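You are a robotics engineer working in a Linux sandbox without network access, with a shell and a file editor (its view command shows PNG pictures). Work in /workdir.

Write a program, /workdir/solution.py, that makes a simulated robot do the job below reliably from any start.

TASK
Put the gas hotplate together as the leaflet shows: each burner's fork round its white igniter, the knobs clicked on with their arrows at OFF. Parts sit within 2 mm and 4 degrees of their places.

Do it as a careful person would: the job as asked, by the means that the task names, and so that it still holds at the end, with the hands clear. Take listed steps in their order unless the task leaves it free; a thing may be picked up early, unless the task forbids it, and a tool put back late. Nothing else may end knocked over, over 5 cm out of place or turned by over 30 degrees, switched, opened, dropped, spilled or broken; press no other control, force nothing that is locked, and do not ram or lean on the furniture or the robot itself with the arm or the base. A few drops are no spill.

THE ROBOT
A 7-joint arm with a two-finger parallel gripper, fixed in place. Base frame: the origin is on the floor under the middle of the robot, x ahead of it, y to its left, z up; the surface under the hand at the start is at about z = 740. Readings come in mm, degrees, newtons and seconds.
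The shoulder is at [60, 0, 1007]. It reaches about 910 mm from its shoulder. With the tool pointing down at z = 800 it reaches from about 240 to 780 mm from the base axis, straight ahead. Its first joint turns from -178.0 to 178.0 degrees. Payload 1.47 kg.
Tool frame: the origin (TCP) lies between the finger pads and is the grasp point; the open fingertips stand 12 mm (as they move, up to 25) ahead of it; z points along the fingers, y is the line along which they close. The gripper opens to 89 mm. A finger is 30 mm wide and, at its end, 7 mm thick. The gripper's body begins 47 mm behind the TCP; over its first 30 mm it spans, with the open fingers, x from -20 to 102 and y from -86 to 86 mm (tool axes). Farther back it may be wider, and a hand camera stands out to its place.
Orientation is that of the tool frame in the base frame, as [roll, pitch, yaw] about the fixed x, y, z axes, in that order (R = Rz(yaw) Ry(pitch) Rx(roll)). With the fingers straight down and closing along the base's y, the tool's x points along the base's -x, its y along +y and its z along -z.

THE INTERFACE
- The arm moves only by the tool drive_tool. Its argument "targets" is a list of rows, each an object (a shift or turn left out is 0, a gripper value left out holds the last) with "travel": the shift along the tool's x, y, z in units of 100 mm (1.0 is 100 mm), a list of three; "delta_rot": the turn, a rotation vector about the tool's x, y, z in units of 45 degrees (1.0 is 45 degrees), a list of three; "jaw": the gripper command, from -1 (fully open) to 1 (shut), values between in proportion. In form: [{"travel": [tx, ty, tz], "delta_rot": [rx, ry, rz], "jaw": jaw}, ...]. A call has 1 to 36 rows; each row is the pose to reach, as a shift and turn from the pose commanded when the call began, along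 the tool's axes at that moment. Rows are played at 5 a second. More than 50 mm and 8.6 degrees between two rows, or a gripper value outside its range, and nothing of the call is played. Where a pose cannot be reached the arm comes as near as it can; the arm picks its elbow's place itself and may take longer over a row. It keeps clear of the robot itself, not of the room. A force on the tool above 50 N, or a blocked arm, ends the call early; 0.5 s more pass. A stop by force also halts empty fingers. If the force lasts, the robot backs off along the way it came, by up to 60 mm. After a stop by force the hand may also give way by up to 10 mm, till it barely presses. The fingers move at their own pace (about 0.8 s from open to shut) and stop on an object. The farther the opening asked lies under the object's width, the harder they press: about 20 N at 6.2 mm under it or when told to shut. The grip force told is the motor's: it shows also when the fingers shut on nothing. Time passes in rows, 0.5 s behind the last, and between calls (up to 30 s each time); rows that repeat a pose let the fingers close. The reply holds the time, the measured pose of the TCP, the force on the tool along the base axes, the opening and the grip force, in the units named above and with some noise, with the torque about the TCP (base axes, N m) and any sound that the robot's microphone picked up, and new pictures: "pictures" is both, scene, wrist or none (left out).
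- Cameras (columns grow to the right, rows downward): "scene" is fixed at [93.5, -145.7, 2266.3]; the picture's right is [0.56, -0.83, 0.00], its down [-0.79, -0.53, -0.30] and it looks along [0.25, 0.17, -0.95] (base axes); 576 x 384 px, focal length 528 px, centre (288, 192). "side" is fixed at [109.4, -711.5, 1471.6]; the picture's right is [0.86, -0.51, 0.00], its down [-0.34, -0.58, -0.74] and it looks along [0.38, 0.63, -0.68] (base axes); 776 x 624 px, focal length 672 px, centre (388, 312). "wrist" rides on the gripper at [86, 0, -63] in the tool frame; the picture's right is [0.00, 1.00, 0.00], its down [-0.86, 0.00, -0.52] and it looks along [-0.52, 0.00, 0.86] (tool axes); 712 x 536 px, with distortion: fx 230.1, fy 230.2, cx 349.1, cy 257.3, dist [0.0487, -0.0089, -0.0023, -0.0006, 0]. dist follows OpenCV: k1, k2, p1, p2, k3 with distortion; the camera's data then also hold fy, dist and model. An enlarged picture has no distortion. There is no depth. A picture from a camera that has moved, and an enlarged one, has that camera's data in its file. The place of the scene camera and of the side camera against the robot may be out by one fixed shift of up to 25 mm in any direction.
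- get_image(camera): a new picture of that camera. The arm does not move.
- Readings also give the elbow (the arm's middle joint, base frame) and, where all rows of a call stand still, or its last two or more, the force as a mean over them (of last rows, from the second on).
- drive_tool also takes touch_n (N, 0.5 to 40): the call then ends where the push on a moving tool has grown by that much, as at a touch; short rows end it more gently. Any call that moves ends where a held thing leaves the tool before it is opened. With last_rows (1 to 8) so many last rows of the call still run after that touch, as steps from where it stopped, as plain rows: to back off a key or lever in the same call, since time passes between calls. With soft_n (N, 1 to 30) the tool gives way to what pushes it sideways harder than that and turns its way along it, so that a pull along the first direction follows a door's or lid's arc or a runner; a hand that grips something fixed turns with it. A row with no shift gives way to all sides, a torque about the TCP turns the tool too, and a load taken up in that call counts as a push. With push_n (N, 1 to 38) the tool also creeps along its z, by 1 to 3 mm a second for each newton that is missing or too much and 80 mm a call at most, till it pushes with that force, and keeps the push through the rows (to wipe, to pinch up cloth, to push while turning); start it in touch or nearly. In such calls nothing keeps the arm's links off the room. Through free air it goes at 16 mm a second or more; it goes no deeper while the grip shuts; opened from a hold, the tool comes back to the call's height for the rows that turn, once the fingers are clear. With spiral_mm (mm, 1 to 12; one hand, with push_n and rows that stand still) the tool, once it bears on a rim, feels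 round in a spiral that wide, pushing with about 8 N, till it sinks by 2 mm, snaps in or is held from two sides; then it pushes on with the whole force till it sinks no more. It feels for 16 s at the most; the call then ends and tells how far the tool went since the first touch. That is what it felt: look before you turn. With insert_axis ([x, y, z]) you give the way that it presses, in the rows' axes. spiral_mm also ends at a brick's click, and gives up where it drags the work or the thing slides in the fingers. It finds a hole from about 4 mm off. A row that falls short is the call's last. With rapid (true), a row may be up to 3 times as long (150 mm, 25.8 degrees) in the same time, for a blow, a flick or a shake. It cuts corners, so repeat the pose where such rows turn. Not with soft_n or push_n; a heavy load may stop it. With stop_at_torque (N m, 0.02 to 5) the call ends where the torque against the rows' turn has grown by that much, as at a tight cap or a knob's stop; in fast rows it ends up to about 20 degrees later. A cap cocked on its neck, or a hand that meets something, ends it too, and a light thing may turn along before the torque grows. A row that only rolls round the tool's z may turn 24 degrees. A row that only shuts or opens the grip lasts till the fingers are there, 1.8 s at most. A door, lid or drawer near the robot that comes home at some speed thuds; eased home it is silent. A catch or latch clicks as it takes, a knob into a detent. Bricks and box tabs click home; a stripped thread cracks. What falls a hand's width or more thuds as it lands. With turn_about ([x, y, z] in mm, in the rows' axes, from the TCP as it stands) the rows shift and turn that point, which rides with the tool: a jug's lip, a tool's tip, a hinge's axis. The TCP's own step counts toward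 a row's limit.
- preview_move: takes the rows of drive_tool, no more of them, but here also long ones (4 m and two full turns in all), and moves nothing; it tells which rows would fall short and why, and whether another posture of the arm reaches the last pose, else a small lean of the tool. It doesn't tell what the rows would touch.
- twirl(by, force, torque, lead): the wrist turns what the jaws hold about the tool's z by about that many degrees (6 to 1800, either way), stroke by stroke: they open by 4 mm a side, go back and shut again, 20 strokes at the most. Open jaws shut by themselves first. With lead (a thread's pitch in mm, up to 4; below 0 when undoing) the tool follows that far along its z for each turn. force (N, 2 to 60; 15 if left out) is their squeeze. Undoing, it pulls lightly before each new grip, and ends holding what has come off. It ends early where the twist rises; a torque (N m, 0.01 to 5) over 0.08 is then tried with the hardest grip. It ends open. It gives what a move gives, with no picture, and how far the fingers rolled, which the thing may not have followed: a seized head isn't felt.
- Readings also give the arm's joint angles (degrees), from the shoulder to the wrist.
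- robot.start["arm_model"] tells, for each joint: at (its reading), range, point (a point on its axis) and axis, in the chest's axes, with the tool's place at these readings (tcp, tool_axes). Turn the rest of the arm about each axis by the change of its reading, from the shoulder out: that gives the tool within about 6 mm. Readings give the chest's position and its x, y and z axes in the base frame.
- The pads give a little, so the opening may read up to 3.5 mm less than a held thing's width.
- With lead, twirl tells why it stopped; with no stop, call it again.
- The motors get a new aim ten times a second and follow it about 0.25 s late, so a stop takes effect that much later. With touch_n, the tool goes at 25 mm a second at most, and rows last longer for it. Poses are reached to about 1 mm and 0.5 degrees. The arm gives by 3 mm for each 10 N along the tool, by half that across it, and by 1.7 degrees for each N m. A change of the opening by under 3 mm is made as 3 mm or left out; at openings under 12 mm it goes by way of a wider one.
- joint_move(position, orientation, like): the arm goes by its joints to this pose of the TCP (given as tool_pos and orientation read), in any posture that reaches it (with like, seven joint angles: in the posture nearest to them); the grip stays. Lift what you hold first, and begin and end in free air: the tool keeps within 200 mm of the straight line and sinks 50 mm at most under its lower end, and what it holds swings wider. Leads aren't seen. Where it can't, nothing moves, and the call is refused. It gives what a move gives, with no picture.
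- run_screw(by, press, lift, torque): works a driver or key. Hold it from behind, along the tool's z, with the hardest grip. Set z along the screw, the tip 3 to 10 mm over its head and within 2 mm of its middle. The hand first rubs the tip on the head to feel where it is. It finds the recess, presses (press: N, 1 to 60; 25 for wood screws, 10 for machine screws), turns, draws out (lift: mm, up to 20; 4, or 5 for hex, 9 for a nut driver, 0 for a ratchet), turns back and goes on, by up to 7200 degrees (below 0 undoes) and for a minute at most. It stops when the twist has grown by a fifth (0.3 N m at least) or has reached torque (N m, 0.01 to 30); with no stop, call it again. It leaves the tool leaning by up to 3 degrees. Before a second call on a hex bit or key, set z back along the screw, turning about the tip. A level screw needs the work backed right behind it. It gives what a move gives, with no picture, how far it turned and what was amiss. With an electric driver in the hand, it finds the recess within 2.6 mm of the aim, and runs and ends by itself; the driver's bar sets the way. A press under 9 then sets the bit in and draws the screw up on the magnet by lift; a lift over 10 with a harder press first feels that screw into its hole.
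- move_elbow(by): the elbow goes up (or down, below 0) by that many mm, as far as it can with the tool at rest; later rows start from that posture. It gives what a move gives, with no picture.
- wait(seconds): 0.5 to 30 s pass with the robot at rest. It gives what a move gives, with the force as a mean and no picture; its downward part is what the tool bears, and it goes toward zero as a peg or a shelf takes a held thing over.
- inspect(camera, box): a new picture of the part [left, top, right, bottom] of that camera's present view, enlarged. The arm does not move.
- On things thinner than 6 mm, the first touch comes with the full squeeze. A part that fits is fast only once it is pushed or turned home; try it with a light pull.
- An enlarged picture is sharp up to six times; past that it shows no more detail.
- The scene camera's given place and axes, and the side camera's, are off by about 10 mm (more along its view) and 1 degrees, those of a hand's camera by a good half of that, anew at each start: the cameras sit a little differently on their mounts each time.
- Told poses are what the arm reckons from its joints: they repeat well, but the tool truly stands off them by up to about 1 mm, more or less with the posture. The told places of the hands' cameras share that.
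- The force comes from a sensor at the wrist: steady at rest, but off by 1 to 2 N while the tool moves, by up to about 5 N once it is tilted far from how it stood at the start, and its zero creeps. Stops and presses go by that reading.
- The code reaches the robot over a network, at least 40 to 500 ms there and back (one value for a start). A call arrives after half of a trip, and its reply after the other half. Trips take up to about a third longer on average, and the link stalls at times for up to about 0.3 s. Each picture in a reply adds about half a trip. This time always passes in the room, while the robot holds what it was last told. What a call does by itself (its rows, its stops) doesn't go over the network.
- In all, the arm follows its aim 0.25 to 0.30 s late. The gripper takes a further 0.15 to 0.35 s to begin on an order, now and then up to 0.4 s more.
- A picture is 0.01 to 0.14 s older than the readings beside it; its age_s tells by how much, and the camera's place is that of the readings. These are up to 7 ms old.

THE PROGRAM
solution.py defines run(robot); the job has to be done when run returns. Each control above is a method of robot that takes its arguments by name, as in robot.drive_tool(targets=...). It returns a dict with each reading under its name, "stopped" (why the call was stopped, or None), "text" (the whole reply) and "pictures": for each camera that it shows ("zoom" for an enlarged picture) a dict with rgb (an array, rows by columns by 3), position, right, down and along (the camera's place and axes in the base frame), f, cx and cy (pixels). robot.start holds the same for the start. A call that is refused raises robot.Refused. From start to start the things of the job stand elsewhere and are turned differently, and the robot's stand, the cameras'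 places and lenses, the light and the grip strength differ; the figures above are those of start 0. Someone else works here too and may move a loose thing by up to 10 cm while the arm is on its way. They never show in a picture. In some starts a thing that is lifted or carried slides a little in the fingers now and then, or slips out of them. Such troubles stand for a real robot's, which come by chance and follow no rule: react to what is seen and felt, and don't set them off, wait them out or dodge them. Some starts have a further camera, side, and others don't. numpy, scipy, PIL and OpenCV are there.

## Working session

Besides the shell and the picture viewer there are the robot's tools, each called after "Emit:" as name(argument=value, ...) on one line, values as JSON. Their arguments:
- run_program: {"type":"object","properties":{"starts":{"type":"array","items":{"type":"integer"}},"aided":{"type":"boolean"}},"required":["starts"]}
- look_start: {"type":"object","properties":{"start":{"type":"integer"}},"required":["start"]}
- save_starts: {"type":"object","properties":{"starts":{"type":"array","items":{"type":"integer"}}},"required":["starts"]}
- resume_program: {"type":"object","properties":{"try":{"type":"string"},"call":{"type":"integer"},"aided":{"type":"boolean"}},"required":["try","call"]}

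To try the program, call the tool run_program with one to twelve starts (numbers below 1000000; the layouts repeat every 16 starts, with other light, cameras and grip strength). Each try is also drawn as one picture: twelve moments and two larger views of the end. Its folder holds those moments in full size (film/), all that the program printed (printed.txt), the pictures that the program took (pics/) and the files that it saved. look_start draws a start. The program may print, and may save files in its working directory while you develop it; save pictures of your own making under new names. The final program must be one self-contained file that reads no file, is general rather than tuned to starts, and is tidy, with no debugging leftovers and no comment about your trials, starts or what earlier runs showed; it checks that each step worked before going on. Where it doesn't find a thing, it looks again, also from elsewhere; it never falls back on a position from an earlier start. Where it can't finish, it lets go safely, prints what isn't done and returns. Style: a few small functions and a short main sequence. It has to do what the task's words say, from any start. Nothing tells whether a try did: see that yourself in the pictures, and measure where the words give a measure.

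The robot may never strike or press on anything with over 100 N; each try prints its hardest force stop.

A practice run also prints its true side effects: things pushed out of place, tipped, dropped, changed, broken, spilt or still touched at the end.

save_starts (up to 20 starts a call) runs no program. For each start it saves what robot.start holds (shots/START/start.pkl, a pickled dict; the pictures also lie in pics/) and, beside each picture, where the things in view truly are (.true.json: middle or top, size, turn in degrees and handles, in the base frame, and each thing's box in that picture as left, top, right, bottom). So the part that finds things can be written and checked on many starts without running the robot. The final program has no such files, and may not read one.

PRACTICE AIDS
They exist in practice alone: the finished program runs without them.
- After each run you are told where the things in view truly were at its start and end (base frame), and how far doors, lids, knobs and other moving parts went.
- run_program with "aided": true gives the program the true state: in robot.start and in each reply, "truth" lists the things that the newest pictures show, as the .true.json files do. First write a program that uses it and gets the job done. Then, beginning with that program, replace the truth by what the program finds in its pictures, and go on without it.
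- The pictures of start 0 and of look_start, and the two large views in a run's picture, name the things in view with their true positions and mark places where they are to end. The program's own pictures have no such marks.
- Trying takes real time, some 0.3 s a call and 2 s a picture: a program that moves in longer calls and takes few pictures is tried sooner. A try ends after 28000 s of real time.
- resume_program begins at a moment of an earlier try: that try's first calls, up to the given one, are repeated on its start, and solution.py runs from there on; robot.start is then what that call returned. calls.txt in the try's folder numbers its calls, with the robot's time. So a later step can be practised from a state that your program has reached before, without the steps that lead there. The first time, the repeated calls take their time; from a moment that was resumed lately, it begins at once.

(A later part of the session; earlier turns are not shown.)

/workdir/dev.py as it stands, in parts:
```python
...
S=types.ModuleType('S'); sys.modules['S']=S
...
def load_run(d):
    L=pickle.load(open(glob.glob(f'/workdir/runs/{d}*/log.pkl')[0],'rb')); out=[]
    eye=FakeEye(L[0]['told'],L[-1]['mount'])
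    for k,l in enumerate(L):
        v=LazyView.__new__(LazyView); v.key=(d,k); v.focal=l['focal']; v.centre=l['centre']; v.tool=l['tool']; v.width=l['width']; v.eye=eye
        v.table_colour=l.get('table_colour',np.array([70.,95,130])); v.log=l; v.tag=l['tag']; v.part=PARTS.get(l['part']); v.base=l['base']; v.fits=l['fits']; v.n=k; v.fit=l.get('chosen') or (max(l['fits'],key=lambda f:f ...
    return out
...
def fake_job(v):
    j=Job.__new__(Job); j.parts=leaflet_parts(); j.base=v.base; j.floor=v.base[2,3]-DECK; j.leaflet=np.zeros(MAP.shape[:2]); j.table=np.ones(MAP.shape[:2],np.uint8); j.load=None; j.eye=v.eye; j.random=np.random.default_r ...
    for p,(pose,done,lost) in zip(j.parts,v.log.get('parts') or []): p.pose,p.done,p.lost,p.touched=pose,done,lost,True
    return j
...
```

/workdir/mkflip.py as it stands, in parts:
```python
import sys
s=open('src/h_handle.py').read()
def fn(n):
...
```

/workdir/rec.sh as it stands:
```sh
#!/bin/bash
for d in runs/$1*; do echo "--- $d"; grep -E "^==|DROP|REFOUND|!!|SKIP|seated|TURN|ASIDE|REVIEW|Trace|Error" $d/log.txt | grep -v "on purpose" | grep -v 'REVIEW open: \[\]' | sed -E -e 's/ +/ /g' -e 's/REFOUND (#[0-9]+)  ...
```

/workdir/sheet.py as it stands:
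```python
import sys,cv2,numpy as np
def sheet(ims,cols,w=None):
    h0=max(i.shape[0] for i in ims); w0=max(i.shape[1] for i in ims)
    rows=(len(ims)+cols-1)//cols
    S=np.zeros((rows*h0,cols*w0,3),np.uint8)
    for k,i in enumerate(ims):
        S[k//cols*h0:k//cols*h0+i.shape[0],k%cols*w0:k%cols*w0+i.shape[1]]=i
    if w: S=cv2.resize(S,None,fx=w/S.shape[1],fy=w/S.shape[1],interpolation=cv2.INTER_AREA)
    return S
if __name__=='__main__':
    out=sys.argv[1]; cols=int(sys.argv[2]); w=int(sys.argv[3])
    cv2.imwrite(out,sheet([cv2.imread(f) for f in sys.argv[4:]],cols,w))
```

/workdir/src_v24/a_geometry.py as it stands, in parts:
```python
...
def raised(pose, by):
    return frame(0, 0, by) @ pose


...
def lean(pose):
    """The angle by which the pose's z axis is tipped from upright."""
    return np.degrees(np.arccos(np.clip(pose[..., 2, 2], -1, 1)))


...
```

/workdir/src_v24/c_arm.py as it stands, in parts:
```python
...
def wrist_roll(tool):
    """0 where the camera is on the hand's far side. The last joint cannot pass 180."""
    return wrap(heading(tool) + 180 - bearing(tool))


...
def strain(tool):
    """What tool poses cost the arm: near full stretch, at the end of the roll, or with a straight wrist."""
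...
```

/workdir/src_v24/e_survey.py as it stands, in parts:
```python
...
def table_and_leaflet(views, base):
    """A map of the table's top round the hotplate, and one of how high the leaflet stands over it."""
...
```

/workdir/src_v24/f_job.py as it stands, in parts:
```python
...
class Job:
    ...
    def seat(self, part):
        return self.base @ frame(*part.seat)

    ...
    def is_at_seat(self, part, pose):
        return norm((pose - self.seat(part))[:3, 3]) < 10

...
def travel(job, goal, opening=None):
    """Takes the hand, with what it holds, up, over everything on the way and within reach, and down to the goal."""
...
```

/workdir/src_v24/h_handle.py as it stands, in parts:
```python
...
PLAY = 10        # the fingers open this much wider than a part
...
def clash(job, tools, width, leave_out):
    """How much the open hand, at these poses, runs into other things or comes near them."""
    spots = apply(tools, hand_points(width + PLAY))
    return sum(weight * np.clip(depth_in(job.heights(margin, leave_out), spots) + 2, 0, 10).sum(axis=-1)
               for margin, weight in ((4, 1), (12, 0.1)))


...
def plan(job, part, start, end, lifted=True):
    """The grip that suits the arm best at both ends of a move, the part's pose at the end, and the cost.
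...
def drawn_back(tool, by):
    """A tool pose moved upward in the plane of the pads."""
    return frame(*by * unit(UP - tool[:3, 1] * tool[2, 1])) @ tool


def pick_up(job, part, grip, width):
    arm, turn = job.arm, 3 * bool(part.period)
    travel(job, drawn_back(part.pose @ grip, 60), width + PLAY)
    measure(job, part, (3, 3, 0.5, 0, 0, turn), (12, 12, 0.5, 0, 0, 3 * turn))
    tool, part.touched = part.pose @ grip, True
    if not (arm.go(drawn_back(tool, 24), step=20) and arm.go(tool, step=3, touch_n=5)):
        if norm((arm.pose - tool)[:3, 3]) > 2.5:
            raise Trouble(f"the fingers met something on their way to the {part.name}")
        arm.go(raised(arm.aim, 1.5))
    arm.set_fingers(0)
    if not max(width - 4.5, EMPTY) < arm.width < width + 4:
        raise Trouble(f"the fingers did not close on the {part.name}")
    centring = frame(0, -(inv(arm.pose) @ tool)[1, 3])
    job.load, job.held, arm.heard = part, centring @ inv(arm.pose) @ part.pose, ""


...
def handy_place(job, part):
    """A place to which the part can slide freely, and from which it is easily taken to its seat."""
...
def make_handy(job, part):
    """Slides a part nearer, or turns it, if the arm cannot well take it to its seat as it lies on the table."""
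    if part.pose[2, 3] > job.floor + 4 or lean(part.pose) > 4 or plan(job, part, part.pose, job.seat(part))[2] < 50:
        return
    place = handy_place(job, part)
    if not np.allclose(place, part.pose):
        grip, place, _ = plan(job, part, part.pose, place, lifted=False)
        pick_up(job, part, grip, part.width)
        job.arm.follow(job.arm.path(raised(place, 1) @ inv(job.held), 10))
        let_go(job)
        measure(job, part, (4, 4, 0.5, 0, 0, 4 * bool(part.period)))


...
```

```bash
cd /workdir && export OMP_NUM_THREADS=1 OPENBLAS_NUM_THREADS=1; grep -B5 "did not close on the black" runs/034_start255/log.txt | cut -c1-220; grep -B4 "met something" runs/033_start238/log.txt runs/034_start255/log.txt -h | cut -c1-220; cat > t54.py <<'E'
from dev import *
import dev
for d in sorted(glob.glob('runs/034_*')+glob.glob('runs/033_*')):
    V=load_run(d[5:]); k=[v.n for v in V if v.log['index']==10][0]; j=fake_job(V[k]); j.table,j.leaflet=table_and_leaflet(V[:5],V[k].base)
    out=[]
    for i in (10,11):
        p=j.parts[i]; row=[]
        for h in (70,110,150):
            def gc(job, part, tools, width, leave_out):
                return strain(tools) + strain(raised(tools, h)) + clash(job, tools, width, leave_out) + 0.03 * abs(wrist_roll(tools))
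            S.grip_costs=gc
            g,_,c=plan(j,p,p.pose,j.seat(p)); pl=handy_place(j,p) if c>50 else p.pose; g2,_,c2=plan(j,p,pl,j.seat(p))
            row.append('%4.0f>%3.0f t%2.0f m%3.0f'%(c,c2,180-lean(g2),norm((pl-p.pose)[:2,3])))
        out.append(' | '.join(row))
    print(d[-3:],'  ||  '.join(out))
E
python t54.py
```

```text
   . travel 8  29 ok [475.3, 229.5, 929.4] e [-0.6 -0.1 -0.8] F [0.3, -0.1, -0.1] w 28.7 G 0.1 J [ -4   4  33 120  -2  57  51]   t 654.8
  fit measure  #174 q0.66 s3 d[-0.1 -0.3 -0.5 -0.   0.  -0. ] ERR [-0.1 -0.3  0.4] tilt 0/0 [461.9 190.7 836.4]
   . pick_up 2  None ok [476.1, 229.6, 893.4] e [ 0.2  0.3 -0.3] F [0.3, 0.1, 0.1] w 28.7 G 0.0 J [ -3   7  33 123  -5  51  52]   t 656.6
   . pick_up 8 {'touch_n': 5} None ok [476.3, 229.4, 871.1] e [0.4 0.1 1.4] F [1.4, 0.3, 2.3] w 28.4 G 0.0 J [ -2   9  32 124  -7  48  54]   t 659.0
   . pick_up 3  0 NO [475.3, 228.8, 871.3] e [-0.7 -0.5  1.3] F [0.2, -0.9, 1.8] w 0.0 G 19.7 J [ -2   9  32 124  -7  48  54] @ 3: the held thing left the tool  t 661.1
!! pick_up the fingers did not close on the black ring cap
   . travel 8  29 ok [487.1, 212.6, 927.7] e [ 0.2  0.6 -0.5] F [-0.6, -0.2, 0.0] w 28.8 G 0.1 J [ 11   4  16 119  -1  57  67]   t 523.9
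  fit measure  #124 q0.68 s3 d[-0.4  0.4 -1.2 -0.  -0.   0. ] ERR [ 0.2  0.1 -2. ] tilt 0/0 [460.1 180.1 834. ]
   . pick_up 2  None ok [485.9, 211.5, 891.6] e [-0.4 -0.5  0.5] F [-0.4, -0.2, 0.1] w 28.8 G 0.1 J [ 11   7  16 122  -2  52  67]   t 525.9
   . pick_up 9 {'touch_n': 5} None NO [486.9, 211.7, 870.3] e [ 0.6 -0.3  3.2] F [-0.6, -0.4, 0.7] w 28.8 G 0.4 J [ 11   9  15 123  -3  48  68] @ 9 TOUCH  t 528.8
!! pick_up the fingers met something on their way to the black ring cap
--
   . travel 16  24 ok [677.3, 77.9, 828.2] e [ 0.1  0.6 -0.7] F [0.1, -0.6, -0.5] w 24.4 G 0.1 J [-1 38 10 87 -8 56  1]   t 264.5
  fit measure  #50 q0.57 s3 d[ 1.9 -0.   0.1  0.   0.  -0. ] ERR [-0.1 -1.   1. ] tilt 0/0 [671.9 118.  740.5]
   . pick_up 2  None ok [678.6, 77.8, 792.3] e [-0.5  0.5 -0.7] F [0.2, -0.7, -0.3] w 24.4 G 0.0 J [ 0 42 10 88 -8 52  2]   t 266.5
   . pick_up 8 {'touch_n': 5} None NO [679.5, 77.7, 782.2] e [ 0.4  0.4 13.2] F [0.1, -0.6, -0.2] w 24.4 G 0.3 J [ 0 43 10 88 -8 51  2] @ 6 TOUCH  t 268.4
!! pick_up the fingers met something on their way to the large flame ring
226 1031> 32 t12 m160 | 1078> 82 t24 m160 | 1233> 84 t24 m160  ||     1>  1 t 0 m  0 |    1>  1 t 0 m  0 |    1>  1 t 0 m  0
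238  482>  4 t12 m120 |  560>  2 t12 m160 |  563>  2 t12 m160  ||     1>  1 t 0 m  0 |    1>  1 t 0 m  0 |    1>  1 t 0 m  0
243  382>  4 t12 m120 |  384>  1 t12 m160 |  387>  1 t12 m160  ||     2>  2 t 0 m  0 |    7>  7 t 0 m  0 |   13> 13 t 0 m  0
244  243>  1 t12 m160 |  245>  1 t12 m160 |  350>  1 t12 m200  ||     1>  1 t 0 m  0 |    1>  1 t 0 m  0 |    1>  1 t 0 m  0
245  102>  1 t12 m 80 |  105>  4 t12 m 80 |  168>  3 t12 m120  ||     0>  0 t 0 m  0 |    0>  0 t 0 m  0 |    0>  0 t 0 m  0
246   25> 25 t12 m  0 |   49> 49 t12 m  0 |   85>  1 t12 m 80  ||    26> 26 t 0 m  0 |   82>  2 t 0 m 40 |   88>  2 t 0 m 80
247  747>  1 t12 m160 |  772>  4 t12 m160 |  780>  1 t12 m200  ||     1>  1 t 0 m  0 |    1>  1 t 0 m  0 |    1>  1 t 0 m  0
248   83>  3 t12 m 40 |   87>  1 t12 m 80 |   91>  1 t12 m 80  ||    13> 13 t 0 m  0 |   18> 18 t 0 m  0 |   83> 83 t12 m  0
249 1251>  4 t12 m160 | 1370>  8 t12 m160 | 1537> 14 t12 m160  ||     1>  1 t 0 m  0 |    1>  1 t 0 m  0 |    1>  1 t 0 m  0
250  392>  1 t12 m200 |  429>  1 t12 m200 |  553>  6 t12 m200  ||     1>  1 t 0 m  0 |    1>  1 t 0 m  0 |    1>  1 t 0 m  0
251    3>  3 t12 m  0 |    7>  7 t12 m  0 |   12> 12 t12 m  0  ||     2>  2 t 0 m  0 |    2>  2 t 0 m  0 |    2>  2 t 0 m  0
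252  247>  1 t12 m120 |  286>  3 t12 m120 |  375>  8 t12 m120  ||     1>  1 t 0 m  0 |    1>  1 t 0 m  0 |    1>  1 t 0 m  0
253  600>  1 t12 m160 |  639>  1 t12 m160 |  738>  3 t12 m160  ||     1>  1 t 0 m  0 |    1>  1 t 0 m  0 |    1>  1 t 0 m  0
254  483>  4 t12 m120 |  560>  2 t12 m160 |  563>  2 t12 m160  ||     1>  1 t 0 m  0 |    1>  1 t 0 m  0 |    1>  1 t 0 m  0
255   28> 28 t12 m  0 |   83>  2 t12 m 40 |   87>  2 t12 m 80  ||     1>  1 t 0 m  0 |    1>  1 t 0 m  0 |    1>  1 t 0 m  0
256 1030>  1 t12 m160 | 1038>  1 t12 m200 | 1164>  1 t12 m200  ||     2>  2 t 0 m  0 |    2>  2 t 0 m  0 |    2>  2 t 0 m  0
257  780>  5 t12 m160 |  861>  1 t12 m200 | 1017>  3 t12 m200  ||     1>  1 t 0 m  0 |    1>  1 t 0 m  0 |    1>  1 t 0 m  0
258 1032> 55 t12 m160 | 1101> 82 t24 m160 | 1256> 85 t24 m160  ||     1>  1 t 0 m  0 |    1>  1 t 0 m  0 |    1>  1 t 0 m  0
259  382>  4 t12 m120 |  384>  1 t12 m160 |  387>  1 t12 m160  ||     2>  2 t 0 m  0 |    7>  7 t 0 m  0 |   13> 13 t 0 m  0
260  243>  1 t12 m160 |  245>  1 t12 m160 |  350>  1 t12 m200  ||     1>  1 t 0 m  0 |    1>  1 t 0 m  0 |    1>  1 t 0 m  0
```

```bash
cd /workdir && python - <<'E'
def sub(f,a,b):
    s=open(f).read(); assert s.count(a)==1,(f,a,s.count(a)); open(f,'w').write(s.replace(a,b))
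sub('src/h_handle.py','''    travel(job, drawn_back(part.pose @ grip, 60), width + PLAY)
''','''    play = part.release + 2 if job.is_at_seat(part, part.pose) else PLAY
    travel(job, drawn_back(part.pose @ grip, 60), width + play)
''')
sub('src/h_handle.py','''    if part.pose[2, 3] > job.floor + 4 or lean(part.pose) > 4 or plan(job, part, part.pose, job.seat(part))[2] < 50:
        return
''','''    is_handy = plan(job, part, part.pose, job.seat(part))[2] < (20 if part.period == 90 else 50)
    if is_handy or part.pose[2, 3] > job.floor + 4 or lean(part.pose) > 4:
        return
''')
E
./build.sh dbg/log.py
```

```text
1643 solution.py
```

Emit:
run_program(starts=[261,262,263,264,265,266,267,268,269,270,271,272], aided=true)

```text
start 261: the program ran to its end; ended at 1179 s after 566 calls; force stops 0; side effects: none; picture: runs/035_start261/film.png
truly, at the start (base frame, mm): hotplate base middle [418.0, 79.0, 789.0], turned -92.0 degrees; large drip ring middle [365.0, 453.0, 747.0], turned 178.0 degrees; large burner body middle [699.0, 203.0, 756.0], turned -169.0 degrees; large flame ring middle [696.0, 52.0, 748.0], turned -100.0 degrees; black ring cap middle [718.0, -73.0, 747.0], turned -179.0 degrees; inner flame crown middle [451.0, 594.0, 750.0], turned 125.0 degrees; inner burner disc middle [328.0, 622.0, 747.0], turned -24.0 degrees; large grate middle [630.0, 487.0, 774.0], turned 118.0 degrees; small drip ring middle [382.0, -284.0, 747.0], turned -22.0 degrees; small burner body middle [847.0, -240.0, 755.0], turned 153.0 degrees; small flame ring middle [771.0, -371.0, 748.0], turned 70.0 degrees; small burner disc middle [638.0, -205.0, 747.0], turned 98.0 degrees; small grate middle [602.0, -396.0, 774.0], turned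 57.0 degrees; red gas knob middle [309.0, -459.0, 754.0], turned 91.0 degrees; red gas knob middle [421.0, -513.0, 754.0], turned -165.0 degrees; red gas knob middle [372.0, -428.0, 754.0], turned 56.0 degrees
truly, at the end (base frame, mm): hotplate base middle [418.0, 79.0, 789.0], turned -92.0 degrees; large drip ring middle [448.0, 188.0, 807.0], turned 147.0 degrees; large burner body middle [443.0, 189.0, 822.0], turned -92.0 degrees; large flame ring middle [449.0, 189.0, 834.0], turned -82.0 degrees; black ring cap middle [449.0, 188.0, 843.0], turned -150.0 degrees; inner flame crown middle [449.0, 189.0, 836.0], turned 94.0 degrees; inner burner disc middle [449.0, 189.0, 847.0], turned -64.0 degrees; large grate middle [449.0, 189.0, 834.0], turned 89.0 degrees; small drip ring middle [443.0, -46.0, 807.0], turned 6.0 degrees; small burner body middle [437.0, -47.0, 821.0], turned -93.0 degrees; small flame ring middle [442.0, -47.0, 834.0], turned 129.0 degrees; small burner disc middle [443.0, -47.0, 843.0], turned 107.0 degrees; small grate middle [444.0, -47.0, 834.0], turned 88.0 degrees; red gas knob middle [291.0, -42.0, 817.0], turned -92.0 degrees; red gas knob middle [296.0, 142.0, 817.0], turned -92.0 degrees; red gas knob middle [299.0, 242.0, 817.0], turned -91.0 degrees
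Trying again: the fingers did not close on the small burner body
The hotplate is put together.

start 262: the program ran to its end; ended at 1082 s after 765 calls; force stops 0; side effects: none; picture: runs/035_start262/film.png
truly, at the start (base frame, mm): hotplate base middle [425.0, 22.0, 789.0], turned -88.0 degrees; large drip ring middle [360.0, 376.0, 747.0], turned -91.0 degrees; large burner body middle [724.0, 208.0, 756.0], turned 118.0 degrees; large flame ring middle [669.0, 71.0, 748.0], turned -91.0 degrees; black ring cap middle [725.0, -76.0, 747.0], turned -125.0 degrees; inner flame crown middle [535.0, 560.0, 750.0], turned 15.0 degrees; inner burner disc middle [384.0, 575.0, 747.0], turned 157.0 degrees; large grate middle [634.0, 406.0, 774.0], turned -175.0 degrees; small drip ring middle [328.0, -322.0, 747.0], turned -102.0 degrees; small burner body middle [677.0, -252.0, 755.0], turned -111.0 degrees; small flame ring middle [458.0, -306.0, 748.0], turned -13.0 degrees; small burner disc middle [823.0, -329.0, 747.0], turned -126.0 degrees; small grate middle [614.0, -469.0, 774.0], turned -1.0 degrees; red gas knob middle [364.0, -458.0, 754.0], turned -37.0 degrees; red gas knob middle [385.0, -525.0, 754.0], turned -46.0 degrees; red gas knob middle [451.0, -439.0, 754.0], turned -115.0 degrees
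truly, at the end (base frame, mm): hotplate base middle [425.0, 22.0, 789.0], turned -88.0 degrees; large drip ring middle [449.0, 133.0, 807.0], turned -119.0 degrees; large burner body middle [443.0, 133.0, 822.0], turned -89.0 degrees; large flame ring middle [450.0, 134.0, 834.0], turned -80.0 degrees; black ring cap middle [450.0, 134.0, 843.0], turned -103.0 degrees; inner flame crown middle [449.0, 134.0, 836.0], turned 6.0 degrees; inner burner disc middle [449.0, 133.0, 847.0], turned 119.0 degrees; large grate middle [450.0, 133.0, 834.0], turned -178.0 degrees; small drip ring middle [457.0, -101.0, 807.0], turned -71.0 degrees; small burner body middle [451.0, -102.0, 821.0], turned -88.0 degrees; small flame ring middle [456.0, -102.0, 834.0], turned 9.0 degrees; small burner disc middle [456.0, -101.0, 843.0], turned -165.0 degrees; small grate middle [456.0, -102.0, 834.0], turned 92.0 degrees; red gas knob middle [300.0, 79.0, 817.0], turned -89.0 degrees; red gas knob middle [305.0, -106.0, 817.0], turned -88.0 degrees; red gas knob middle [297.0, 179.0, 817.0], turned -88.0 degrees
Trying again: the fingers did not close on the large burner body
The hotplate is put together.

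start 263: the program ran to its end; ended at 1599 s after 883 calls; force stops 0; side effects: none; picture: runs/035_start263/film.png
truly, at the start (base frame, mm): hotplate base middle [446.0, 70.0, 789.0], turned -90.0 degrees; large drip ring middle [387.0, 418.0, 747.0], turned -88.0 degrees; large burner body middle [719.0, 216.0, 756.0], turned -72.0 degrees; large flame ring middle [716.0, 71.0, 748.0], turned -176.0 degrees; black ring cap middle [745.0, -53.0, 747.0], turned -86.0 degrees; inner flame crown middle [323.0, 631.0, 750.0], turned 63.0 degrees; inner burner disc middle [437.0, 578.0, 747.0], turned -140.0 degrees; large grate middle [679.0, 540.0, 774.0], turned 68.0 degrees; small drip ring middle [360.0, -275.0, 747.0], turned -1.0 degrees; small burner body middle [712.0, -168.0, 755.0], turned 96.0 degrees; small flame ring middle [855.0, -232.0, 748.0], turned -48.0 degrees; small burner disc middle [720.0, -313.0, 747.0], turned 151.0 degrees; small grate middle [562.0, -332.0, 774.0], turned -84.0 degrees; red gas knob middle [436.0, -524.0, 754.0], turned 40.0 degrees; red gas knob middle [350.0, -467.0, 754.0], turned 25.0 degrees; red gas knob middle [498.0, -509.0, 754.0], turned -31.0 degrees
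truly, at the end (base frame, mm): hotplate base middle [446.0, 70.0, 789.0], turned -90.0 degrees; large drip ring middle [473.0, 180.0, 807.0], turned -118.0 degrees; large burner body middle [468.0, 180.0, 822.0], turned -91.0 degrees; large flame ring middle [474.0, 180.0, 834.0], turned -156.0 degrees; black ring cap middle [473.0, 180.0, 843.0], turned -77.0 degrees; inner flame crown middle [473.0, 180.0, 836.0], turned 12.0 degrees; inner burner disc middle [474.0, 179.0, 847.0], turned -180.0 degrees; large grate middle [473.0, 180.0, 834.0], turned 0.0 degrees; small drip ring middle [474.0, -55.0, 807.0], turned 29.0 degrees; small burner body middle [468.0, -55.0, 821.0], turned -91.0 degrees; small flame ring middle [474.0, -55.0, 834.0], turned 11.0 degrees; small burner disc middle [473.0, -55.0, 843.0], turned 171.0 degrees; small grate middle [474.0, -55.0, 834.0], turned -90.0 degrees; red gas knob middle [322.0, -55.0, 817.0], turned -90.0 degrees; red gas knob middle [322.0, 230.0, 817.0], turned -90.0 degrees; red gas knob middle [322.0, 130.0, 817.0], turned -90.0 degrees
Trying again: the arm did not get to its goal: stopped in row 11: the held thing left the tool; the commanded pose is now the measured one
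Trying again: the red gas knob is not where it should be
Trying again: the arm did not get to its goal: stopped in row 6: the held thing left the tool; the commanded pose is now the measured one
Trying again: the arm did not get to its goal: stopped in row 7: the held thing left the tool; the commanded pose is now the measured one
The hotplate is put together.

start 264: the program ran to its end; ended at 900 s after 575 calls; force stops 0; side effects: none; picture: runs/035_start264/film.png
truly, at the start (base frame, mm): hotplate base middle [421.0, 23.0, 789.0], turned -92.0 degrees; large drip ring middle [400.0, 424.0, 747.0], turned 22.0 degrees; large burner body middle [735.0, 212.0, 756.0], turned -82.0 degrees; large flame ring middle [678.0, 77.0, 748.0], turned -96.0 degrees; black ring cap middle [748.0, -57.0, 747.0], turned -95.0 degrees; inner flame crown middle [375.0, 588.0, 750.0], turned 161.0 degrees; inner burner disc middle [298.0, 590.0, 747.0], turned 171.0 degrees; large grate middle [657.0, 398.0, 774.0], turned 96.0 degrees; small drip ring middle [375.0, -317.0, 747.0], turned -1.0 degrees; small burner body middle [677.0, -211.0, 755.0], turned -113.0 degrees; small flame ring middle [829.0, -216.0, 748.0], turned 140.0 degrees; small burner disc middle [725.0, -315.0, 747.0], turned -113.0 degrees; small grate middle [581.0, -483.0, 774.0], turned -90.0 degrees; red gas knob middle [348.0, -471.0, 754.0], turned 179.0 degrees; red gas knob middle [459.0, -527.0, 754.0], turned -159.0 degrees; red gas knob middle [499.0, -352.0, 754.0], turned 18.0 degrees
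truly, at the end (base frame, mm): hotplate base middle [421.0, 23.0, 789.0], turned -92.0 degrees; large drip ring middle [452.0, 131.0, 807.0], turned -9.0 degrees; large burner body middle [447.0, 132.0, 822.0], turned -93.0 degrees; large flame ring middle [453.0, 132.0, 834.0], turned -78.0 degrees; black ring cap middle [454.0, 132.0, 843.0], turned -85.0 degrees; inner flame crown middle [453.0, 131.0, 836.0], turned 119.0 degrees; inner burner disc middle [453.0, 131.0, 847.0], turned 120.0 degrees; large grate middle [453.0, 132.0, 834.0], turned 88.0 degrees; small drip ring middle [445.0, -103.0, 807.0], turned 27.0 degrees; small burner body middle [440.0, -103.0, 821.0], turned -92.0 degrees; small flame ring middle [446.0, -103.0, 834.0], turned 108.0 degrees; small burner disc middle [446.0, -104.0, 843.0], turned -84.0 degrees; small grate middle [446.0, -103.0, 834.0], turned -92.0 degrees; red gas knob middle [300.0, 86.0, 817.0], turned -91.0 degrees; red gas knob middle [294.0, -99.0, 817.0], turned -92.0 degrees; red gas knob middle [303.0, 186.0, 817.0], turned -91.0 degrees
The hotplate is put together.

start 265: the program ran to its end; ended at 1028 s after 557 calls; force stops 0; side effects: none; picture: runs/035_start265/film.png
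truly, at the start (base frame, mm): hotplate base middle [446.0, 70.0, 789.0], turned -90.0 degrees; large drip ring middle [352.0, 416.0, 747.0], turned -82.0 degrees; large burner body middle [720.0, 270.0, 756.0], turned -15.0 degrees; large flame ring middle [690.0, 126.0, 748.0], turned -82.0 degrees; black ring cap middle [709.0, -16.0, 747.0], turned -151.0 degrees; inner flame crown middle [440.0, 592.0, 750.0], turned -121.0 degrees; inner burner disc middle [341.0, 659.0, 747.0], turned -62.0 degrees; large grate middle [734.0, 474.0, 774.0], turned -98.0 degrees; small drip ring middle [342.0, -268.0, 747.0], turned -82.0 degrees; small burner body middle [746.0, -226.0, 755.0], turned 145.0 degrees; small flame ring middle [853.0, -227.0, 748.0], turned -143.0 degrees; small burner disc middle [691.0, -417.0, 747.0], turned -90.0 degrees; small grate middle [542.0, -275.0, 774.0], turned -87.0 degrees; red gas knob middle [385.0, -390.0, 754.0], turned -90.0 degrees; red gas knob middle [323.0, -495.0, 754.0], turned 162.0 degrees; red gas knob middle [420.0, -513.0, 754.0], turned 130.0 degrees
truly, at the end (base frame, mm): hotplate base middle [446.0, 70.0, 789.0], turned -90.0 degrees; large drip ring middle [473.0, 181.0, 807.0], turned -119.0 degrees; large burner body middle [467.0, 180.0, 822.0], turned -89.0 degrees; large flame ring middle [474.0, 180.0, 834.0], turned -71.0 degrees; black ring cap middle [473.0, 181.0, 843.0], turned -121.0 degrees; inner flame crown middle [474.0, 180.0, 836.0], turned -160.0 degrees; inner burner disc middle [474.0, 179.0, 847.0], turned -112.0 degrees; large grate middle [474.0, 180.0, 834.0], turned -180.0 degrees; small drip ring middle [474.0, -55.0, 807.0], turned -50.0 degrees; small burner body middle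 [468.0, -55.0, 821.0], turned -91.0 degrees; small flame ring middle [474.0, -55.0, 834.0], turned 166.0 degrees; small burner disc middle [474.0, -55.0, 843.0], turned -50.0 degrees; small grate middle [474.0, -55.0, 834.0], turned -90.0 degrees; red gas knob middle [322.0, 230.0, 817.0], turned -90.0 degrees; red gas knob middle [322.0, -55.0, 817.0], turned -90.0 degrees; red gas knob middle [322.0, 130.0, 817.0], turned -90.0 degrees
Trying again: the fingers met something on their way to the large drip ring
The hotplate is put together.

start 266: the program ran to its end; ended at 1020 s after 628 calls; force stops 0; side effects: none; picture: runs/035_start266/film.png
truly, at the start (base frame, mm): hotplate base middle [446.0, 70.0, 789.0], turned -90.0 degrees; large drip ring middle [362.0, 451.0, 747.0], turned 104.0 degrees; large burner body middle [721.0, 264.0, 756.0], turned -51.0 degrees; large flame ring middle [711.0, 101.0, 748.0], turned -86.0 degrees; black ring cap middle [698.0, -45.0, 747.0], turned -80.0 degrees; inner flame crown middle [415.0, 654.0, 750.0], turned -40.0 degrees; inner burner disc middle [523.0, 340.0, 747.0], turned 57.0 degrees; large grate middle [698.0, 489.0, 774.0], turned 18.0 degrees; small drip ring middle [352.0, -270.0, 747.0], turned -89.0 degrees; small burner body middle [684.0, -166.0, 755.0], turned -34.0 degrees; small flame ring middle [755.0, -268.0, 748.0], turned 80.0 degrees; small burner disc middle [796.0, -414.0, 747.0], turned -62.0 degrees; small grate middle [561.0, -343.0, 774.0], turned 126.0 degrees; red gas knob middle [311.0, -458.0, 754.0], turned -2.0 degrees; red gas knob middle [285.0, -402.0, 754.0], turned 132.0 degrees; red gas knob middle [405.0, -509.0, 754.0], turned -133.0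 degrees
truly, at the end (base frame, mm): hotplate base middle [446.0, 70.0, 789.0], turned -90.0 degrees; large drip ring middle [472.0, 180.0, 807.0], turned 64.0 degrees; large burner body middle [468.0, 180.0, 822.0], turned -91.0 degrees; large flame ring middle [474.0, 180.0, 834.0], turned -67.0 degrees; black ring cap middle [474.0, 180.0, 843.0], turned -51.0 degrees; inner flame crown middle [474.0, 179.0, 836.0], turned -59.0 degrees; inner burner disc middle [474.0, 180.0, 847.0], turned -4.0 degrees; large grate middle [474.0, 180.0, 834.0], turned 0.0 degrees; small drip ring middle [472.0, -55.0, 807.0], turned -60.0 degrees; small burner body middle [467.0, -55.0, 821.0], turned -90.0 degrees; small flame ring middle [474.0, -55.0, 834.0], turned 70.0 degrees; small burner disc middle [474.0, -56.0, 843.0], turned -72.0 degrees; small grate middle [474.0, -55.0, 834.0], turned 180.0 degrees; red gas knob middle [322.0, -55.0, 817.0], turned -90.0 degrees; red gas knob middle [322.0, 230.0, 817.0], turned -90.0 degrees; red gas knob middle [322.0, 130.0, 817.0], turned -90.0 degrees
The hotplate is put together.

start 267: the program ran to its end; ended at 861 s after 591 calls; force stops 0; side effects: none; picture: runs/035_start267/film.png
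truly, at the start (base frame, mm): hotplate base middle [446.0, -30.0, 789.0], turned -90.0 degrees; large drip ring middle [310.0, 346.0, 747.0], turned -86.0 degrees; large burner body middle [719.0, 179.0, 756.0], turned -78.0 degrees; large flame ring middle [699.0, 33.0, 748.0], turned -84.0 degrees; black ring cap middle [693.0, -134.0, 747.0], turned -111.0 degrees; inner flame crown middle [300.0, 489.0, 750.0], turned -115.0 degrees; inner burner disc middle [523.0, 254.0, 747.0], turned 71.0 degrees; large grate middle [587.0, 426.0, 774.0], turned 10.0 degrees; small drip ring middle [357.0, -378.0, 747.0], turned -72.0 degrees; small burner body middle [696.0, -260.0, 755.0], turned -95.0 degrees; small flame ring middle [799.0, -424.0, 748.0], turned 83.0 degrees; small burner disc middle [710.0, -396.0, 747.0], turned 162.0 degrees; small grate middle [547.0, -373.0, 774.0], turned 90.0 degrees; red gas knob middle [374.0, -516.0, 754.0], turned 95.0 degrees; red gas knob middle [526.0, -497.0, 754.0], turned 22.0 degrees; red gas knob middle [437.0, -567.0, 754.0], turned -127.0 degrees
truly, at the end (base frame, mm): hotplate base middle [446.0, -30.0, 789.0], turned -90.0 degrees; large drip ring middle [474.0, 81.0, 807.0], turned -127.0 degrees; large burner body middle [468.0, 80.0, 822.0], turned -89.0 degrees; large flame ring middle [474.0, 81.0, 834.0], turned -74.0 degrees; black ring cap middle [474.0, 80.0, 843.0], turned -81.0 degrees; inner flame crown middle [474.0, 80.0, 836.0], turned -166.0 degrees; inner burner disc middle [474.0, 80.0, 847.0], turned 9.0 degrees; large grate middle [474.0, 80.0, 834.0], turned 0.0 degrees; small drip ring middle [473.0, -154.0, 807.0], turned -41.0 degrees; small burner body middle [468.0, -155.0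, 821.0], turned -89.0 degrees; small flame ring middle [474.0, -155.0, 834.0], turned 85.0 degrees; small burner disc middle [474.0, -155.0, 843.0], turned 152.0 degrees; small grate middle [474.0, -155.0, 834.0], turned 90.0 degrees; red gas knob middle [322.0, 130.0, 817.0], turned -90.0 degrees; red gas knob middle [322.0, -155.0, 817.0], turned -90.0 degrees; red gas knob middle [322.0, 30.0, 817.0], turned -90.0 degrees
The hotplate is put together.

start 268: the program ran to its end; ended at 985 s after 589 calls; force stops 0; side effects: none; picture: runs/035_start268/film.png
truly, at the start (base frame, mm): hotplate base middle [428.0, 57.0, 789.0], turned -87.0 degrees; large drip ring middle [391.0, 428.0, 747.0], turned -70.0 degrees; large burner body middle [693.0, 252.0, 756.0], turned -90.0 degrees; large flame ring middle [692.0, 108.0, 748.0], turned -172.0 degrees; black ring cap middle [673.0, -19.0, 747.0], turned -91.0 degrees; inner flame crown middle [407.0, 588.0, 750.0], turned -172.0 degrees; inner burner disc middle [338.0, 591.0, 747.0], turned -149.0 degrees; large grate middle [680.0, 478.0, 774.0], turned 21.0 degrees; small drip ring middle [392.0, -266.0, 747.0], turned 1.0 degrees; small burner body middle [723.0, -134.0, 755.0], turned 76.0 degrees; small flame ring middle [618.0, -480.0, 748.0], turned 97.0 degrees; small burner disc middle [822.0, -283.0, 747.0], turned 119.0 degrees; small grate middle [625.0, -292.0, 774.0], turned -96.0 degrees; red gas knob middle [276.0, -507.0, 754.0], turned -20.0 degrees; red gas knob middle [354.0, -427.0, 754.0], turned -75.0 degrees; red gas knob middle [431.0, -443.0, 754.0], turned 28.0 degrees
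truly, at the end (base frame, mm): hotplate base middle [428.0, 57.0, 789.0], turned -87.0 degrees; large drip ring middle [448.0, 168.0, 807.0], turned -96.0 degrees; large burner body middle [443.0, 168.0, 822.0], turned -87.0 degrees; large flame ring middle [449.0, 168.0, 834.0], turned -148.0 degrees; black ring cap middle [449.0, 169.0, 843.0], turned -57.0 degrees; inner flame crown middle [448.0, 168.0, 836.0], turned 149.0 degrees; inner burner disc middle [448.0, 169.0, 847.0], turned 174.0 degrees; large grate middle [449.0, 169.0, 834.0], turned 3.0 degrees; small drip ring middle [463.0, -66.0, 807.0], turned 33.0 degrees; small burner body middle [457.0, -66.0, 821.0], turned -86.0 degrees; small flame ring middle [463.0, -66.0, 834.0], turned 149.0 degrees; small burner disc middle [463.0, -66.0, 843.0], turned 73.0 degrees; small grate middle [463.0, -66.0, 834.0], turned -86.0 degrees; red gas knob middle [312.0, -75.0, 817.0], turned -86.0 degrees; red gas knob middle [295.0, 209.0, 817.0], turned -87.0 degrees; red gas knob middle [301.0, 110.0, 817.0], turned -87.0 degrees
Trying again: the red gas knob is not where it should be
The hotplate is put together.

start 269: the program ran to its end; ended at 780 s after 472 calls; force stops 0; side effects: none; picture: runs/035_start269/film.png
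truly, at the start (base frame, mm): hotplate base middle [473.0, 37.0, 789.0], turned -90.0 degrees; large drip ring middle [454.0, 384.0, 747.0], turned -98.0 degrees; large burner body middle [742.0, 205.0, 756.0], turned -53.0 degrees; large flame ring middle [738.0, 67.0, 748.0], turned -91.0 degrees; black ring cap middle [785.0, -59.0, 747.0], turned 75.0 degrees; inner flame crown middle [313.0, 327.0, 750.0], turned 144.0 degrees; inner burner disc middle [485.0, 543.0, 747.0], turned 45.0 degrees; large grate middle [706.0, 505.0, 774.0], turned -74.0 degrees; small drip ring middle [394.0, -338.0, 747.0], turned -91.0 degrees; small burner body middle [748.0, -177.0, 755.0], turned 83.0 degrees; small flame ring middle [767.0, -264.0, 748.0], turned 2.0 degrees; small burner disc middle [807.0, -403.0, 747.0], turned -60.0 degrees; small grate middle [595.0, -370.0, 774.0], turned -106.0 degrees; red gas knob middle [305.0, -516.0, 754.0], turned 64.0 degrees; red gas knob middle [416.0, -478.0, 754.0], turned 83.0 degrees; red gas knob middle [430.0, -565.0, 754.0], turned -167.0 degrees
truly, at the end (base frame, mm): hotplate base middle [473.0, 37.0, 789.0], turned -90.0 degrees; large drip ring middle [501.0, 147.0, 807.0], turned -118.0 degrees; large burner body middle [494.0, 147.0, 822.0], turned -89.0 degrees; large flame ring middle [501.0, 147.0, 834.0], turned -91.0 degrees; black ring cap middle [501.0, 146.0, 843.0], turned 174.0 degrees; inner flame crown middle [500.0, 147.0, 836.0], turned 111.0 degrees; inner burner disc middle [500.0, 146.0, 847.0], turned 15.0 degrees; large grate middle [501.0, 146.0, 834.0], turned -90.0 degrees; small drip ring middle [500.0, -89.0, 807.0], turned -62.0 degrees; small burner body middle [494.0, -88.0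, 821.0], turned -90.0 degrees; small flame ring middle [500.0, -89.0, 834.0], turned 32.0 degrees; small burner disc middle [500.0, -89.0, 843.0], turned -9.0 degrees; small grate middle [500.0, -89.0, 834.0], turned -90.0 degrees; red gas knob middle [349.0, -88.0, 817.0], turned -90.0 degrees; red gas knob middle [350.0, 197.0, 817.0], turned -90.0 degrees; red gas knob middle [349.0, 97.0, 817.0], turned -90.0 degrees
The hotplate is put together.

start 270: the program ran to its end; ended at 833 s after 487 calls; force stops 0; side effects: none; picture: runs/035_start270/film.png
truly, at the start (base frame, mm): hotplate base middle [433.0, 69.0, 789.0], turned -89.0 degrees; large drip ring middle [400.0, 447.0, 747.0], turned -99.0 degrees; large burner body middle [743.0, 239.0, 756.0], turned 92.0 degrees; large flame ring middle [675.0, 114.0, 748.0], turned -97.0 degrees; black ring cap middle [731.0, -9.0, 747.0], turned -88.0 degrees; inner flame crown middle [418.0, 669.0, 750.0], turned 144.0 degrees; inner burner disc middle [381.0, 599.0, 747.0], turned 136.0 degrees; large grate middle [666.0, 524.0, 774.0], turned -167.0 degrees; small drip ring middle [482.0, -473.0, 747.0], turned -179.0 degrees; small burner body middle [709.0, -233.0, 755.0], turned 100.0 degrees; small flame ring middle [718.0, -134.0, 748.0], turned -48.0 degrees; small burner disc middle [641.0, -463.0, 747.0], turned 89.0 degrees; small grate middle [560.0, -301.0, 774.0], turned -92.0 degrees; red gas knob middle [289.0, -485.0, 754.0], turned 12.0 degrees; red gas knob middle [370.0, -297.0, 754.0], turned 77.0 degrees; red gas knob middle [437.0, -323.0, 754.0], turned -113.0 degrees
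truly, at the end (base frame, mm): hotplate base middle [433.0, 69.0, 789.0], turned -89.0 degrees; large drip ring middle [458.0, 180.0, 807.0], turned -129.0 degrees; large burner body middle [453.0, 180.0, 822.0], turned -89.0 degrees; large flame ring middle [459.0, 180.0, 834.0], turned -86.0 degrees; black ring cap middle [459.0, 180.0, 843.0], turned -59.0 degrees; inner flame crown middle [459.0, 180.0, 836.0], turned 91.0 degrees; inner burner disc middle [459.0, 180.0, 847.0], turned 98.0 degrees; large grate middle [459.0, 179.0, 834.0], turned -179.0 degrees; small drip ring middle [462.0, -55.0, 807.0], turned -149.0 degrees; small burner body middle [457.0, -55.0, 821.0], turned -91.0 degrees; small flame ring middle [463.0, -55.0, 834.0], turned -47.0 degrees; small burner disc middle [464.0, -56.0, 843.0], turned 140.0 degrees; small grate middle [464.0, -55.0, 834.0], turned -89.0 degrees; red gas knob middle [312.0, -58.0, 817.0], turned -89.0 degrees; red gas knob middle [307.0, 227.0, 817.0], turned -89.0 degrees; red gas knob middle [309.0, 127.0, 817.0], turned -89.0 degrees
The hotplate is put together.

start 271: the program ran to its end; ended at 1196 s after 668 calls; force stops 0; side effects: none; picture: runs/035_start271/film.png
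truly, at the start (base frame, mm): hotplate base middle [433.0, 81.0, 789.0], turned -90.0 degrees; large drip ring middle [357.0, 452.0, 747.0], turned -83.0 degrees; large burner body middle [710.0, 271.0, 756.0], turned -79.0 degrees; large flame ring middle [672.0, 119.0, 748.0], turned -92.0 degrees; black ring cap middle [748.0, -15.0, 747.0], turned 158.0 degrees; inner flame crown middle [303.0, 616.0, 750.0], turned -149.0 degrees; inner burner disc middle [443.0, 611.0, 747.0], turned -108.0 degrees; large grate middle [599.0, 454.0, 774.0], turned -90.0 degrees; small drip ring middle [350.0, -244.0, 747.0], turned -11.0 degrees; small burner body middle [709.0, -193.0, 755.0], turned -7.0 degrees; small flame ring middle [753.0, -386.0, 748.0], turned -107.0 degrees; small burner disc middle [813.0, -264.0, 747.0], turned -155.0 degrees; small grate middle [542.0, -278.0, 774.0], turned -97.0 degrees; red gas knob middle [335.0, -385.0, 754.0], turned 2.0 degrees; red gas knob middle [418.0, -452.0, 754.0], turned 24.0 degrees; red gas knob middle [478.0, -426.0, 754.0], turned 156.0 degrees
truly, at the end (base frame, mm): hotplate base middle [433.0, 81.0, 789.0], turned -90.0 degrees; large drip ring middle [461.0, 190.0, 807.0], turned -122.0 degrees; large burner body middle [455.0, 192.0, 822.0], turned -89.0 degrees; large flame ring middle [461.0, 192.0, 834.0], turned -81.0 degrees; black ring cap middle [461.0, 192.0, 843.0], turned -160.0 degrees; inner flame crown middle [461.0, 192.0, 836.0], turned 172.0 degrees; inner burner disc middle [461.0, 192.0, 847.0], turned -138.0 degrees; large grate middle [461.0, 191.0, 834.0], turned -90.0 degrees; small drip ring middle [460.0, -44.0, 807.0], turned 20.0 degrees; small burner body middle [455.0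, -44.0, 821.0], turned -89.0 degrees; small flame ring middle [461.0, -44.0, 834.0], turned -58.0 degrees; small burner disc middle [462.0, -44.0, 843.0], turned -175.0 degrees; small grate middle [461.0, -44.0, 834.0], turned -90.0 degrees; red gas knob middle [309.0, 141.0, 817.0], turned -90.0 degrees; red gas knob middle [309.0, -44.0, 817.0], turned -90.0 degrees; red gas knob middle [309.0, 241.0, 817.0], turned -90.0 degrees
Trying again: the arm did not get to its goal: stopped in row 7: the held thing left the tool; the commanded pose is now the measured one
The hotplate is put together.

start 272: the program ran to its end; ended at 956 s after 496 calls; force stops 0; side effects: none; picture: runs/035_start272/film.png
truly, at the start (base frame, mm): hotplate base middle [426.0, 122.0, 789.0], turned 88.0 degrees; large drip ring middle [411.0, 509.0, 747.0], turned 97.0 degrees; large burner body middle [750.0, 301.0, 756.0], turned 108.0 degrees; large flame ring middle [680.0, 170.0, 748.0], turned -90.0 degrees; black ring cap middle [742.0, 43.0, 747.0], turned -101.0 degrees; inner flame crown middle [274.0, 681.0, 750.0], turned -152.0 degrees; inner burner disc middle [365.0, 654.0, 747.0], turned 168.0 degrees; large grate middle [637.0, 587.0, 774.0], turned -175.0 degrees; small drip ring middle [372.0, -210.0, 747.0], turned -86.0 degrees; small burner body middle [797.0, -256.0, 755.0], turned 107.0 degrees; small flame ring middle [655.0, -87.0, 748.0], turned 162.0 degrees; small burner disc middle [637.0, -418.0, 747.0], turned 25.0 degrees; small grate middle [599.0, -252.0, 774.0], turned -91.0 degrees; red gas knob middle [332.0, -419.0, 754.0], turned 69.0 degrees; red gas knob middle [371.0, -328.0, 754.0], turned -137.0 degrees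; red gas knob middle [463.0, -330.0, 754.0], turned 150.0 degrees
truly, at the end (base frame, mm): hotplate base middle [426.0, 122.0, 789.0], turned 88.0 degrees; large drip ring middle [395.0, 14.0, 807.0], turned 35.0 degrees; large burner body middle [401.0, 13.0, 822.0], turned 87.0 degrees; large flame ring middle [395.0, 12.0, 834.0], turned -101.0 degrees; black ring cap middle [395.0, 13.0, 843.0], turned -111.0 degrees; inner flame crown middle [395.0, 12.0, 836.0], turned 134.0 degrees; inner burner disc middle [395.0, 13.0, 847.0], turned 105.0 degrees; large grate middle [395.0, 13.0, 834.0], turned 88.0 degrees; small drip ring middle [402.0, 248.0, 807.0], turned -17.0 degrees; small burner body middle [409.0, 248.0, 821.0], turned 88.0 degrees; small flame ring middle [403.0, 248.0, 834.0], turned -150.0 degrees; small burner disc middle [403.0, 249.0, 843.0], turned 103.0 degrees; small grate middle [403.0, 248.0, 834.0], turned -92.0 degrees; red gas knob middle [547.0, 58.0, 817.0], turned 88.0 degrees; red gas knob middle [544.0, -42.0, 817.0], turned 88.0 degrees; red gas knob middle [553.0, 243.0, 817.0], turned 88.0 degrees
The hotplate is put together.
```

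```bash
cd /workdir && export OMP_NUM_THREADS=1 OPENBLAS_NUM_THREADS=1; cp -r src src_v25; ./rec.sh 035 420; python t48.py 035
```

```text
--- runs/035_start261

 small burner body!! pick_up the fingers did not close on body F#58(858,-324,739) [-0.6 0.1 -0.6] tilt 0/0 R[small burner body] OK
 small burner disc OK R[inner burner disc]
--- runs/035_start262

 large burner body!! pick_up the fingers did not close on body F#44(654,219,740) [0. 0.5 0.2] tilt 0/0 R[large burner body] OK
 small burner disc OK R[inner burner disc]
 red gas knob OK R[small burner disc]
 small grate A tool 1 roll 97 part lean 0 drop -0
 small grate F#349(425,-439,740) [0.9 0.3 0.4] tilt 0/0 R[small grate] OK
--- runs/035_start263

 inner flame crown BAD [ 0.7 1.2 0. 0.3 -0.3 -0. ] OK
 small burner disc BAD [ 1.4 -0.2 0. -0.1 -0.5 0. ] OK
 red gas knob!! travel @ 11 slip F#199(330,-344,740) [-0.2 -0.5 -0.2] tilt 0/0 R[red gas knob] OK
 red gas knob!! best_fit is not where it should be F#275(542,-451,740) [ 0.1 -0.2 -0.2] tilt 0/0 R[red gas knob] OK
 red gas knob!! travel @ 6 slip F#352(431,-502,740) [ 0. 0.2 -0.2] tilt 0/0 R[red gas knob]!! travel @ 7 slip F#424(414,-466,740) [-0.1 -0.3 -0.2] tilt 0/0 R[red gas knob] OK
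--- runs/035_start264

 inner burner disc BAD [ 0.3 1.6 0. 0.2 -0.3 -0. ] OK
 small burner disc OK R[inner burner disc]
--- runs/035_start265

 large drip ring!! pick_up the fingers met something on their way to ring F#33(323,466,739) [-0.3 0.7 -0.1] tilt 0/0 R[large drip ring] OK
 inner burner disc BAD [ 1. 1. -0. 0. -0.1 -0. ] OK
--- runs/035_start266

 large drip ring BAD [ 0.1 1.7 0.1 -1. 1.1 -0. ] OK
 inner burner disc BAD [ 0.6 1.5 -0. 0.4 -0.2 -0. ] OK
 small burner disc OK R[inner burner disc]
--- runs/035_start267

 small burner disc OK R[inner burner disc]
 large grate BAD [ 1.1 0.6 0.3 0. -0.1 -0. ] OK
--- runs/035_start268

 small burner disc OK R[inner burner disc]
 red gas knob!! best_fit is not where it should be F#204(341,-350,740) [-0.8 -0.5 -0.3] tilt 0/0 R[red gas knob] OK
--- runs/035_start269

 small burner disc OK R[inner burner disc]
--- runs/035_start270

 inner flame crown BAD [ 0.6 1.1 0.2 0.2 -0.2 -0. ] OK
--- runs/035_start271

 small burner body!! travel @ 7 slip F#58(746,-165,769) [-1. -0.4 0. ] tilt 180/180 R[large drip ring, small burner body]
 small burner body T 40 roll -113 A tool 73 roll -95 part lean 67 drop 12 F#106(429,431,769) [-0.1 -1.1 0. ] tilt 180/180 R[small burner body] T 40 roll 62 A tool 74 roll -80 part lean 66 drop 13 F#138(373,409,750) [ 0.5 -1. 0. ] tilt 46/47 R[small burner body] OK
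 black ring cap BAD [ 1.4 0.1 0. -0.2 -0.6 0. ] OK
--- runs/035_start272

 inner flame crown BAD [-0.4 1.2 0. 0.1 0.1 0. ] OK
 small burner disc OK R[inner burner disc]
035_start261 yaw  0.01 [-0.5 -0.  -0.5 -0. ]  worst 2.1 small grate, 1.3 small drip ring
035_start262 yaw  0.19 [-0.9 -0.6 -0.9  0.2]  worst 1.5 small drip ring, 1.2 small burner body
035_start263 yaw  0.00 [ 0.1 -0.1  0.1 -0.1]  worst 1.4 inner burner disc, 1.0 large burner body
035_start264 yaw  0.01 [-0.2  0.5 -0.2  0.5]  worst 1.9 black ring cap, 1.2 small burner disc
035_start265 yaw -0.01 [0.4 0.3 0.4 0.2]  worst 1.4 inner burner disc, 1.0 large drip ring
035_start266 yaw -0.03 [-0.4  0.4 -0.4  0.3]  worst 1.4 inner flame crown, 1.3 small burner disc
035_start267 yaw -0.03 [-0.4  0.6 -0.4  0.5]  worst 1.3 large flame ring, 1.3 large drip ring
035_start268 yaw -0.01 [ 0.1 -0.2  0.1 -0.3]  worst 0.9 inner burner disc, 0.9 large drip ring
035_start269 yaw -0.08 [ 0.4 -0.2  0.4 -0.5]  worst 0.9 inner burner disc, 0.8 large grate
035_start270 yaw -0.06 [-0.1 -0.3 -0.1 -0.5]  worst 1.3 small burner disc, 1.2 small grate
035_start271 yaw -0.14 [ 0.3 -0.1  0.3 -0.7]  worst 1.9 small burner disc, 1.4 large burner body
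035_start272 yaw -0.06 [ 0.4 -0.   0.4 -0.3]  worst 1.4 small burner disc, 1.1 large drip ring
```

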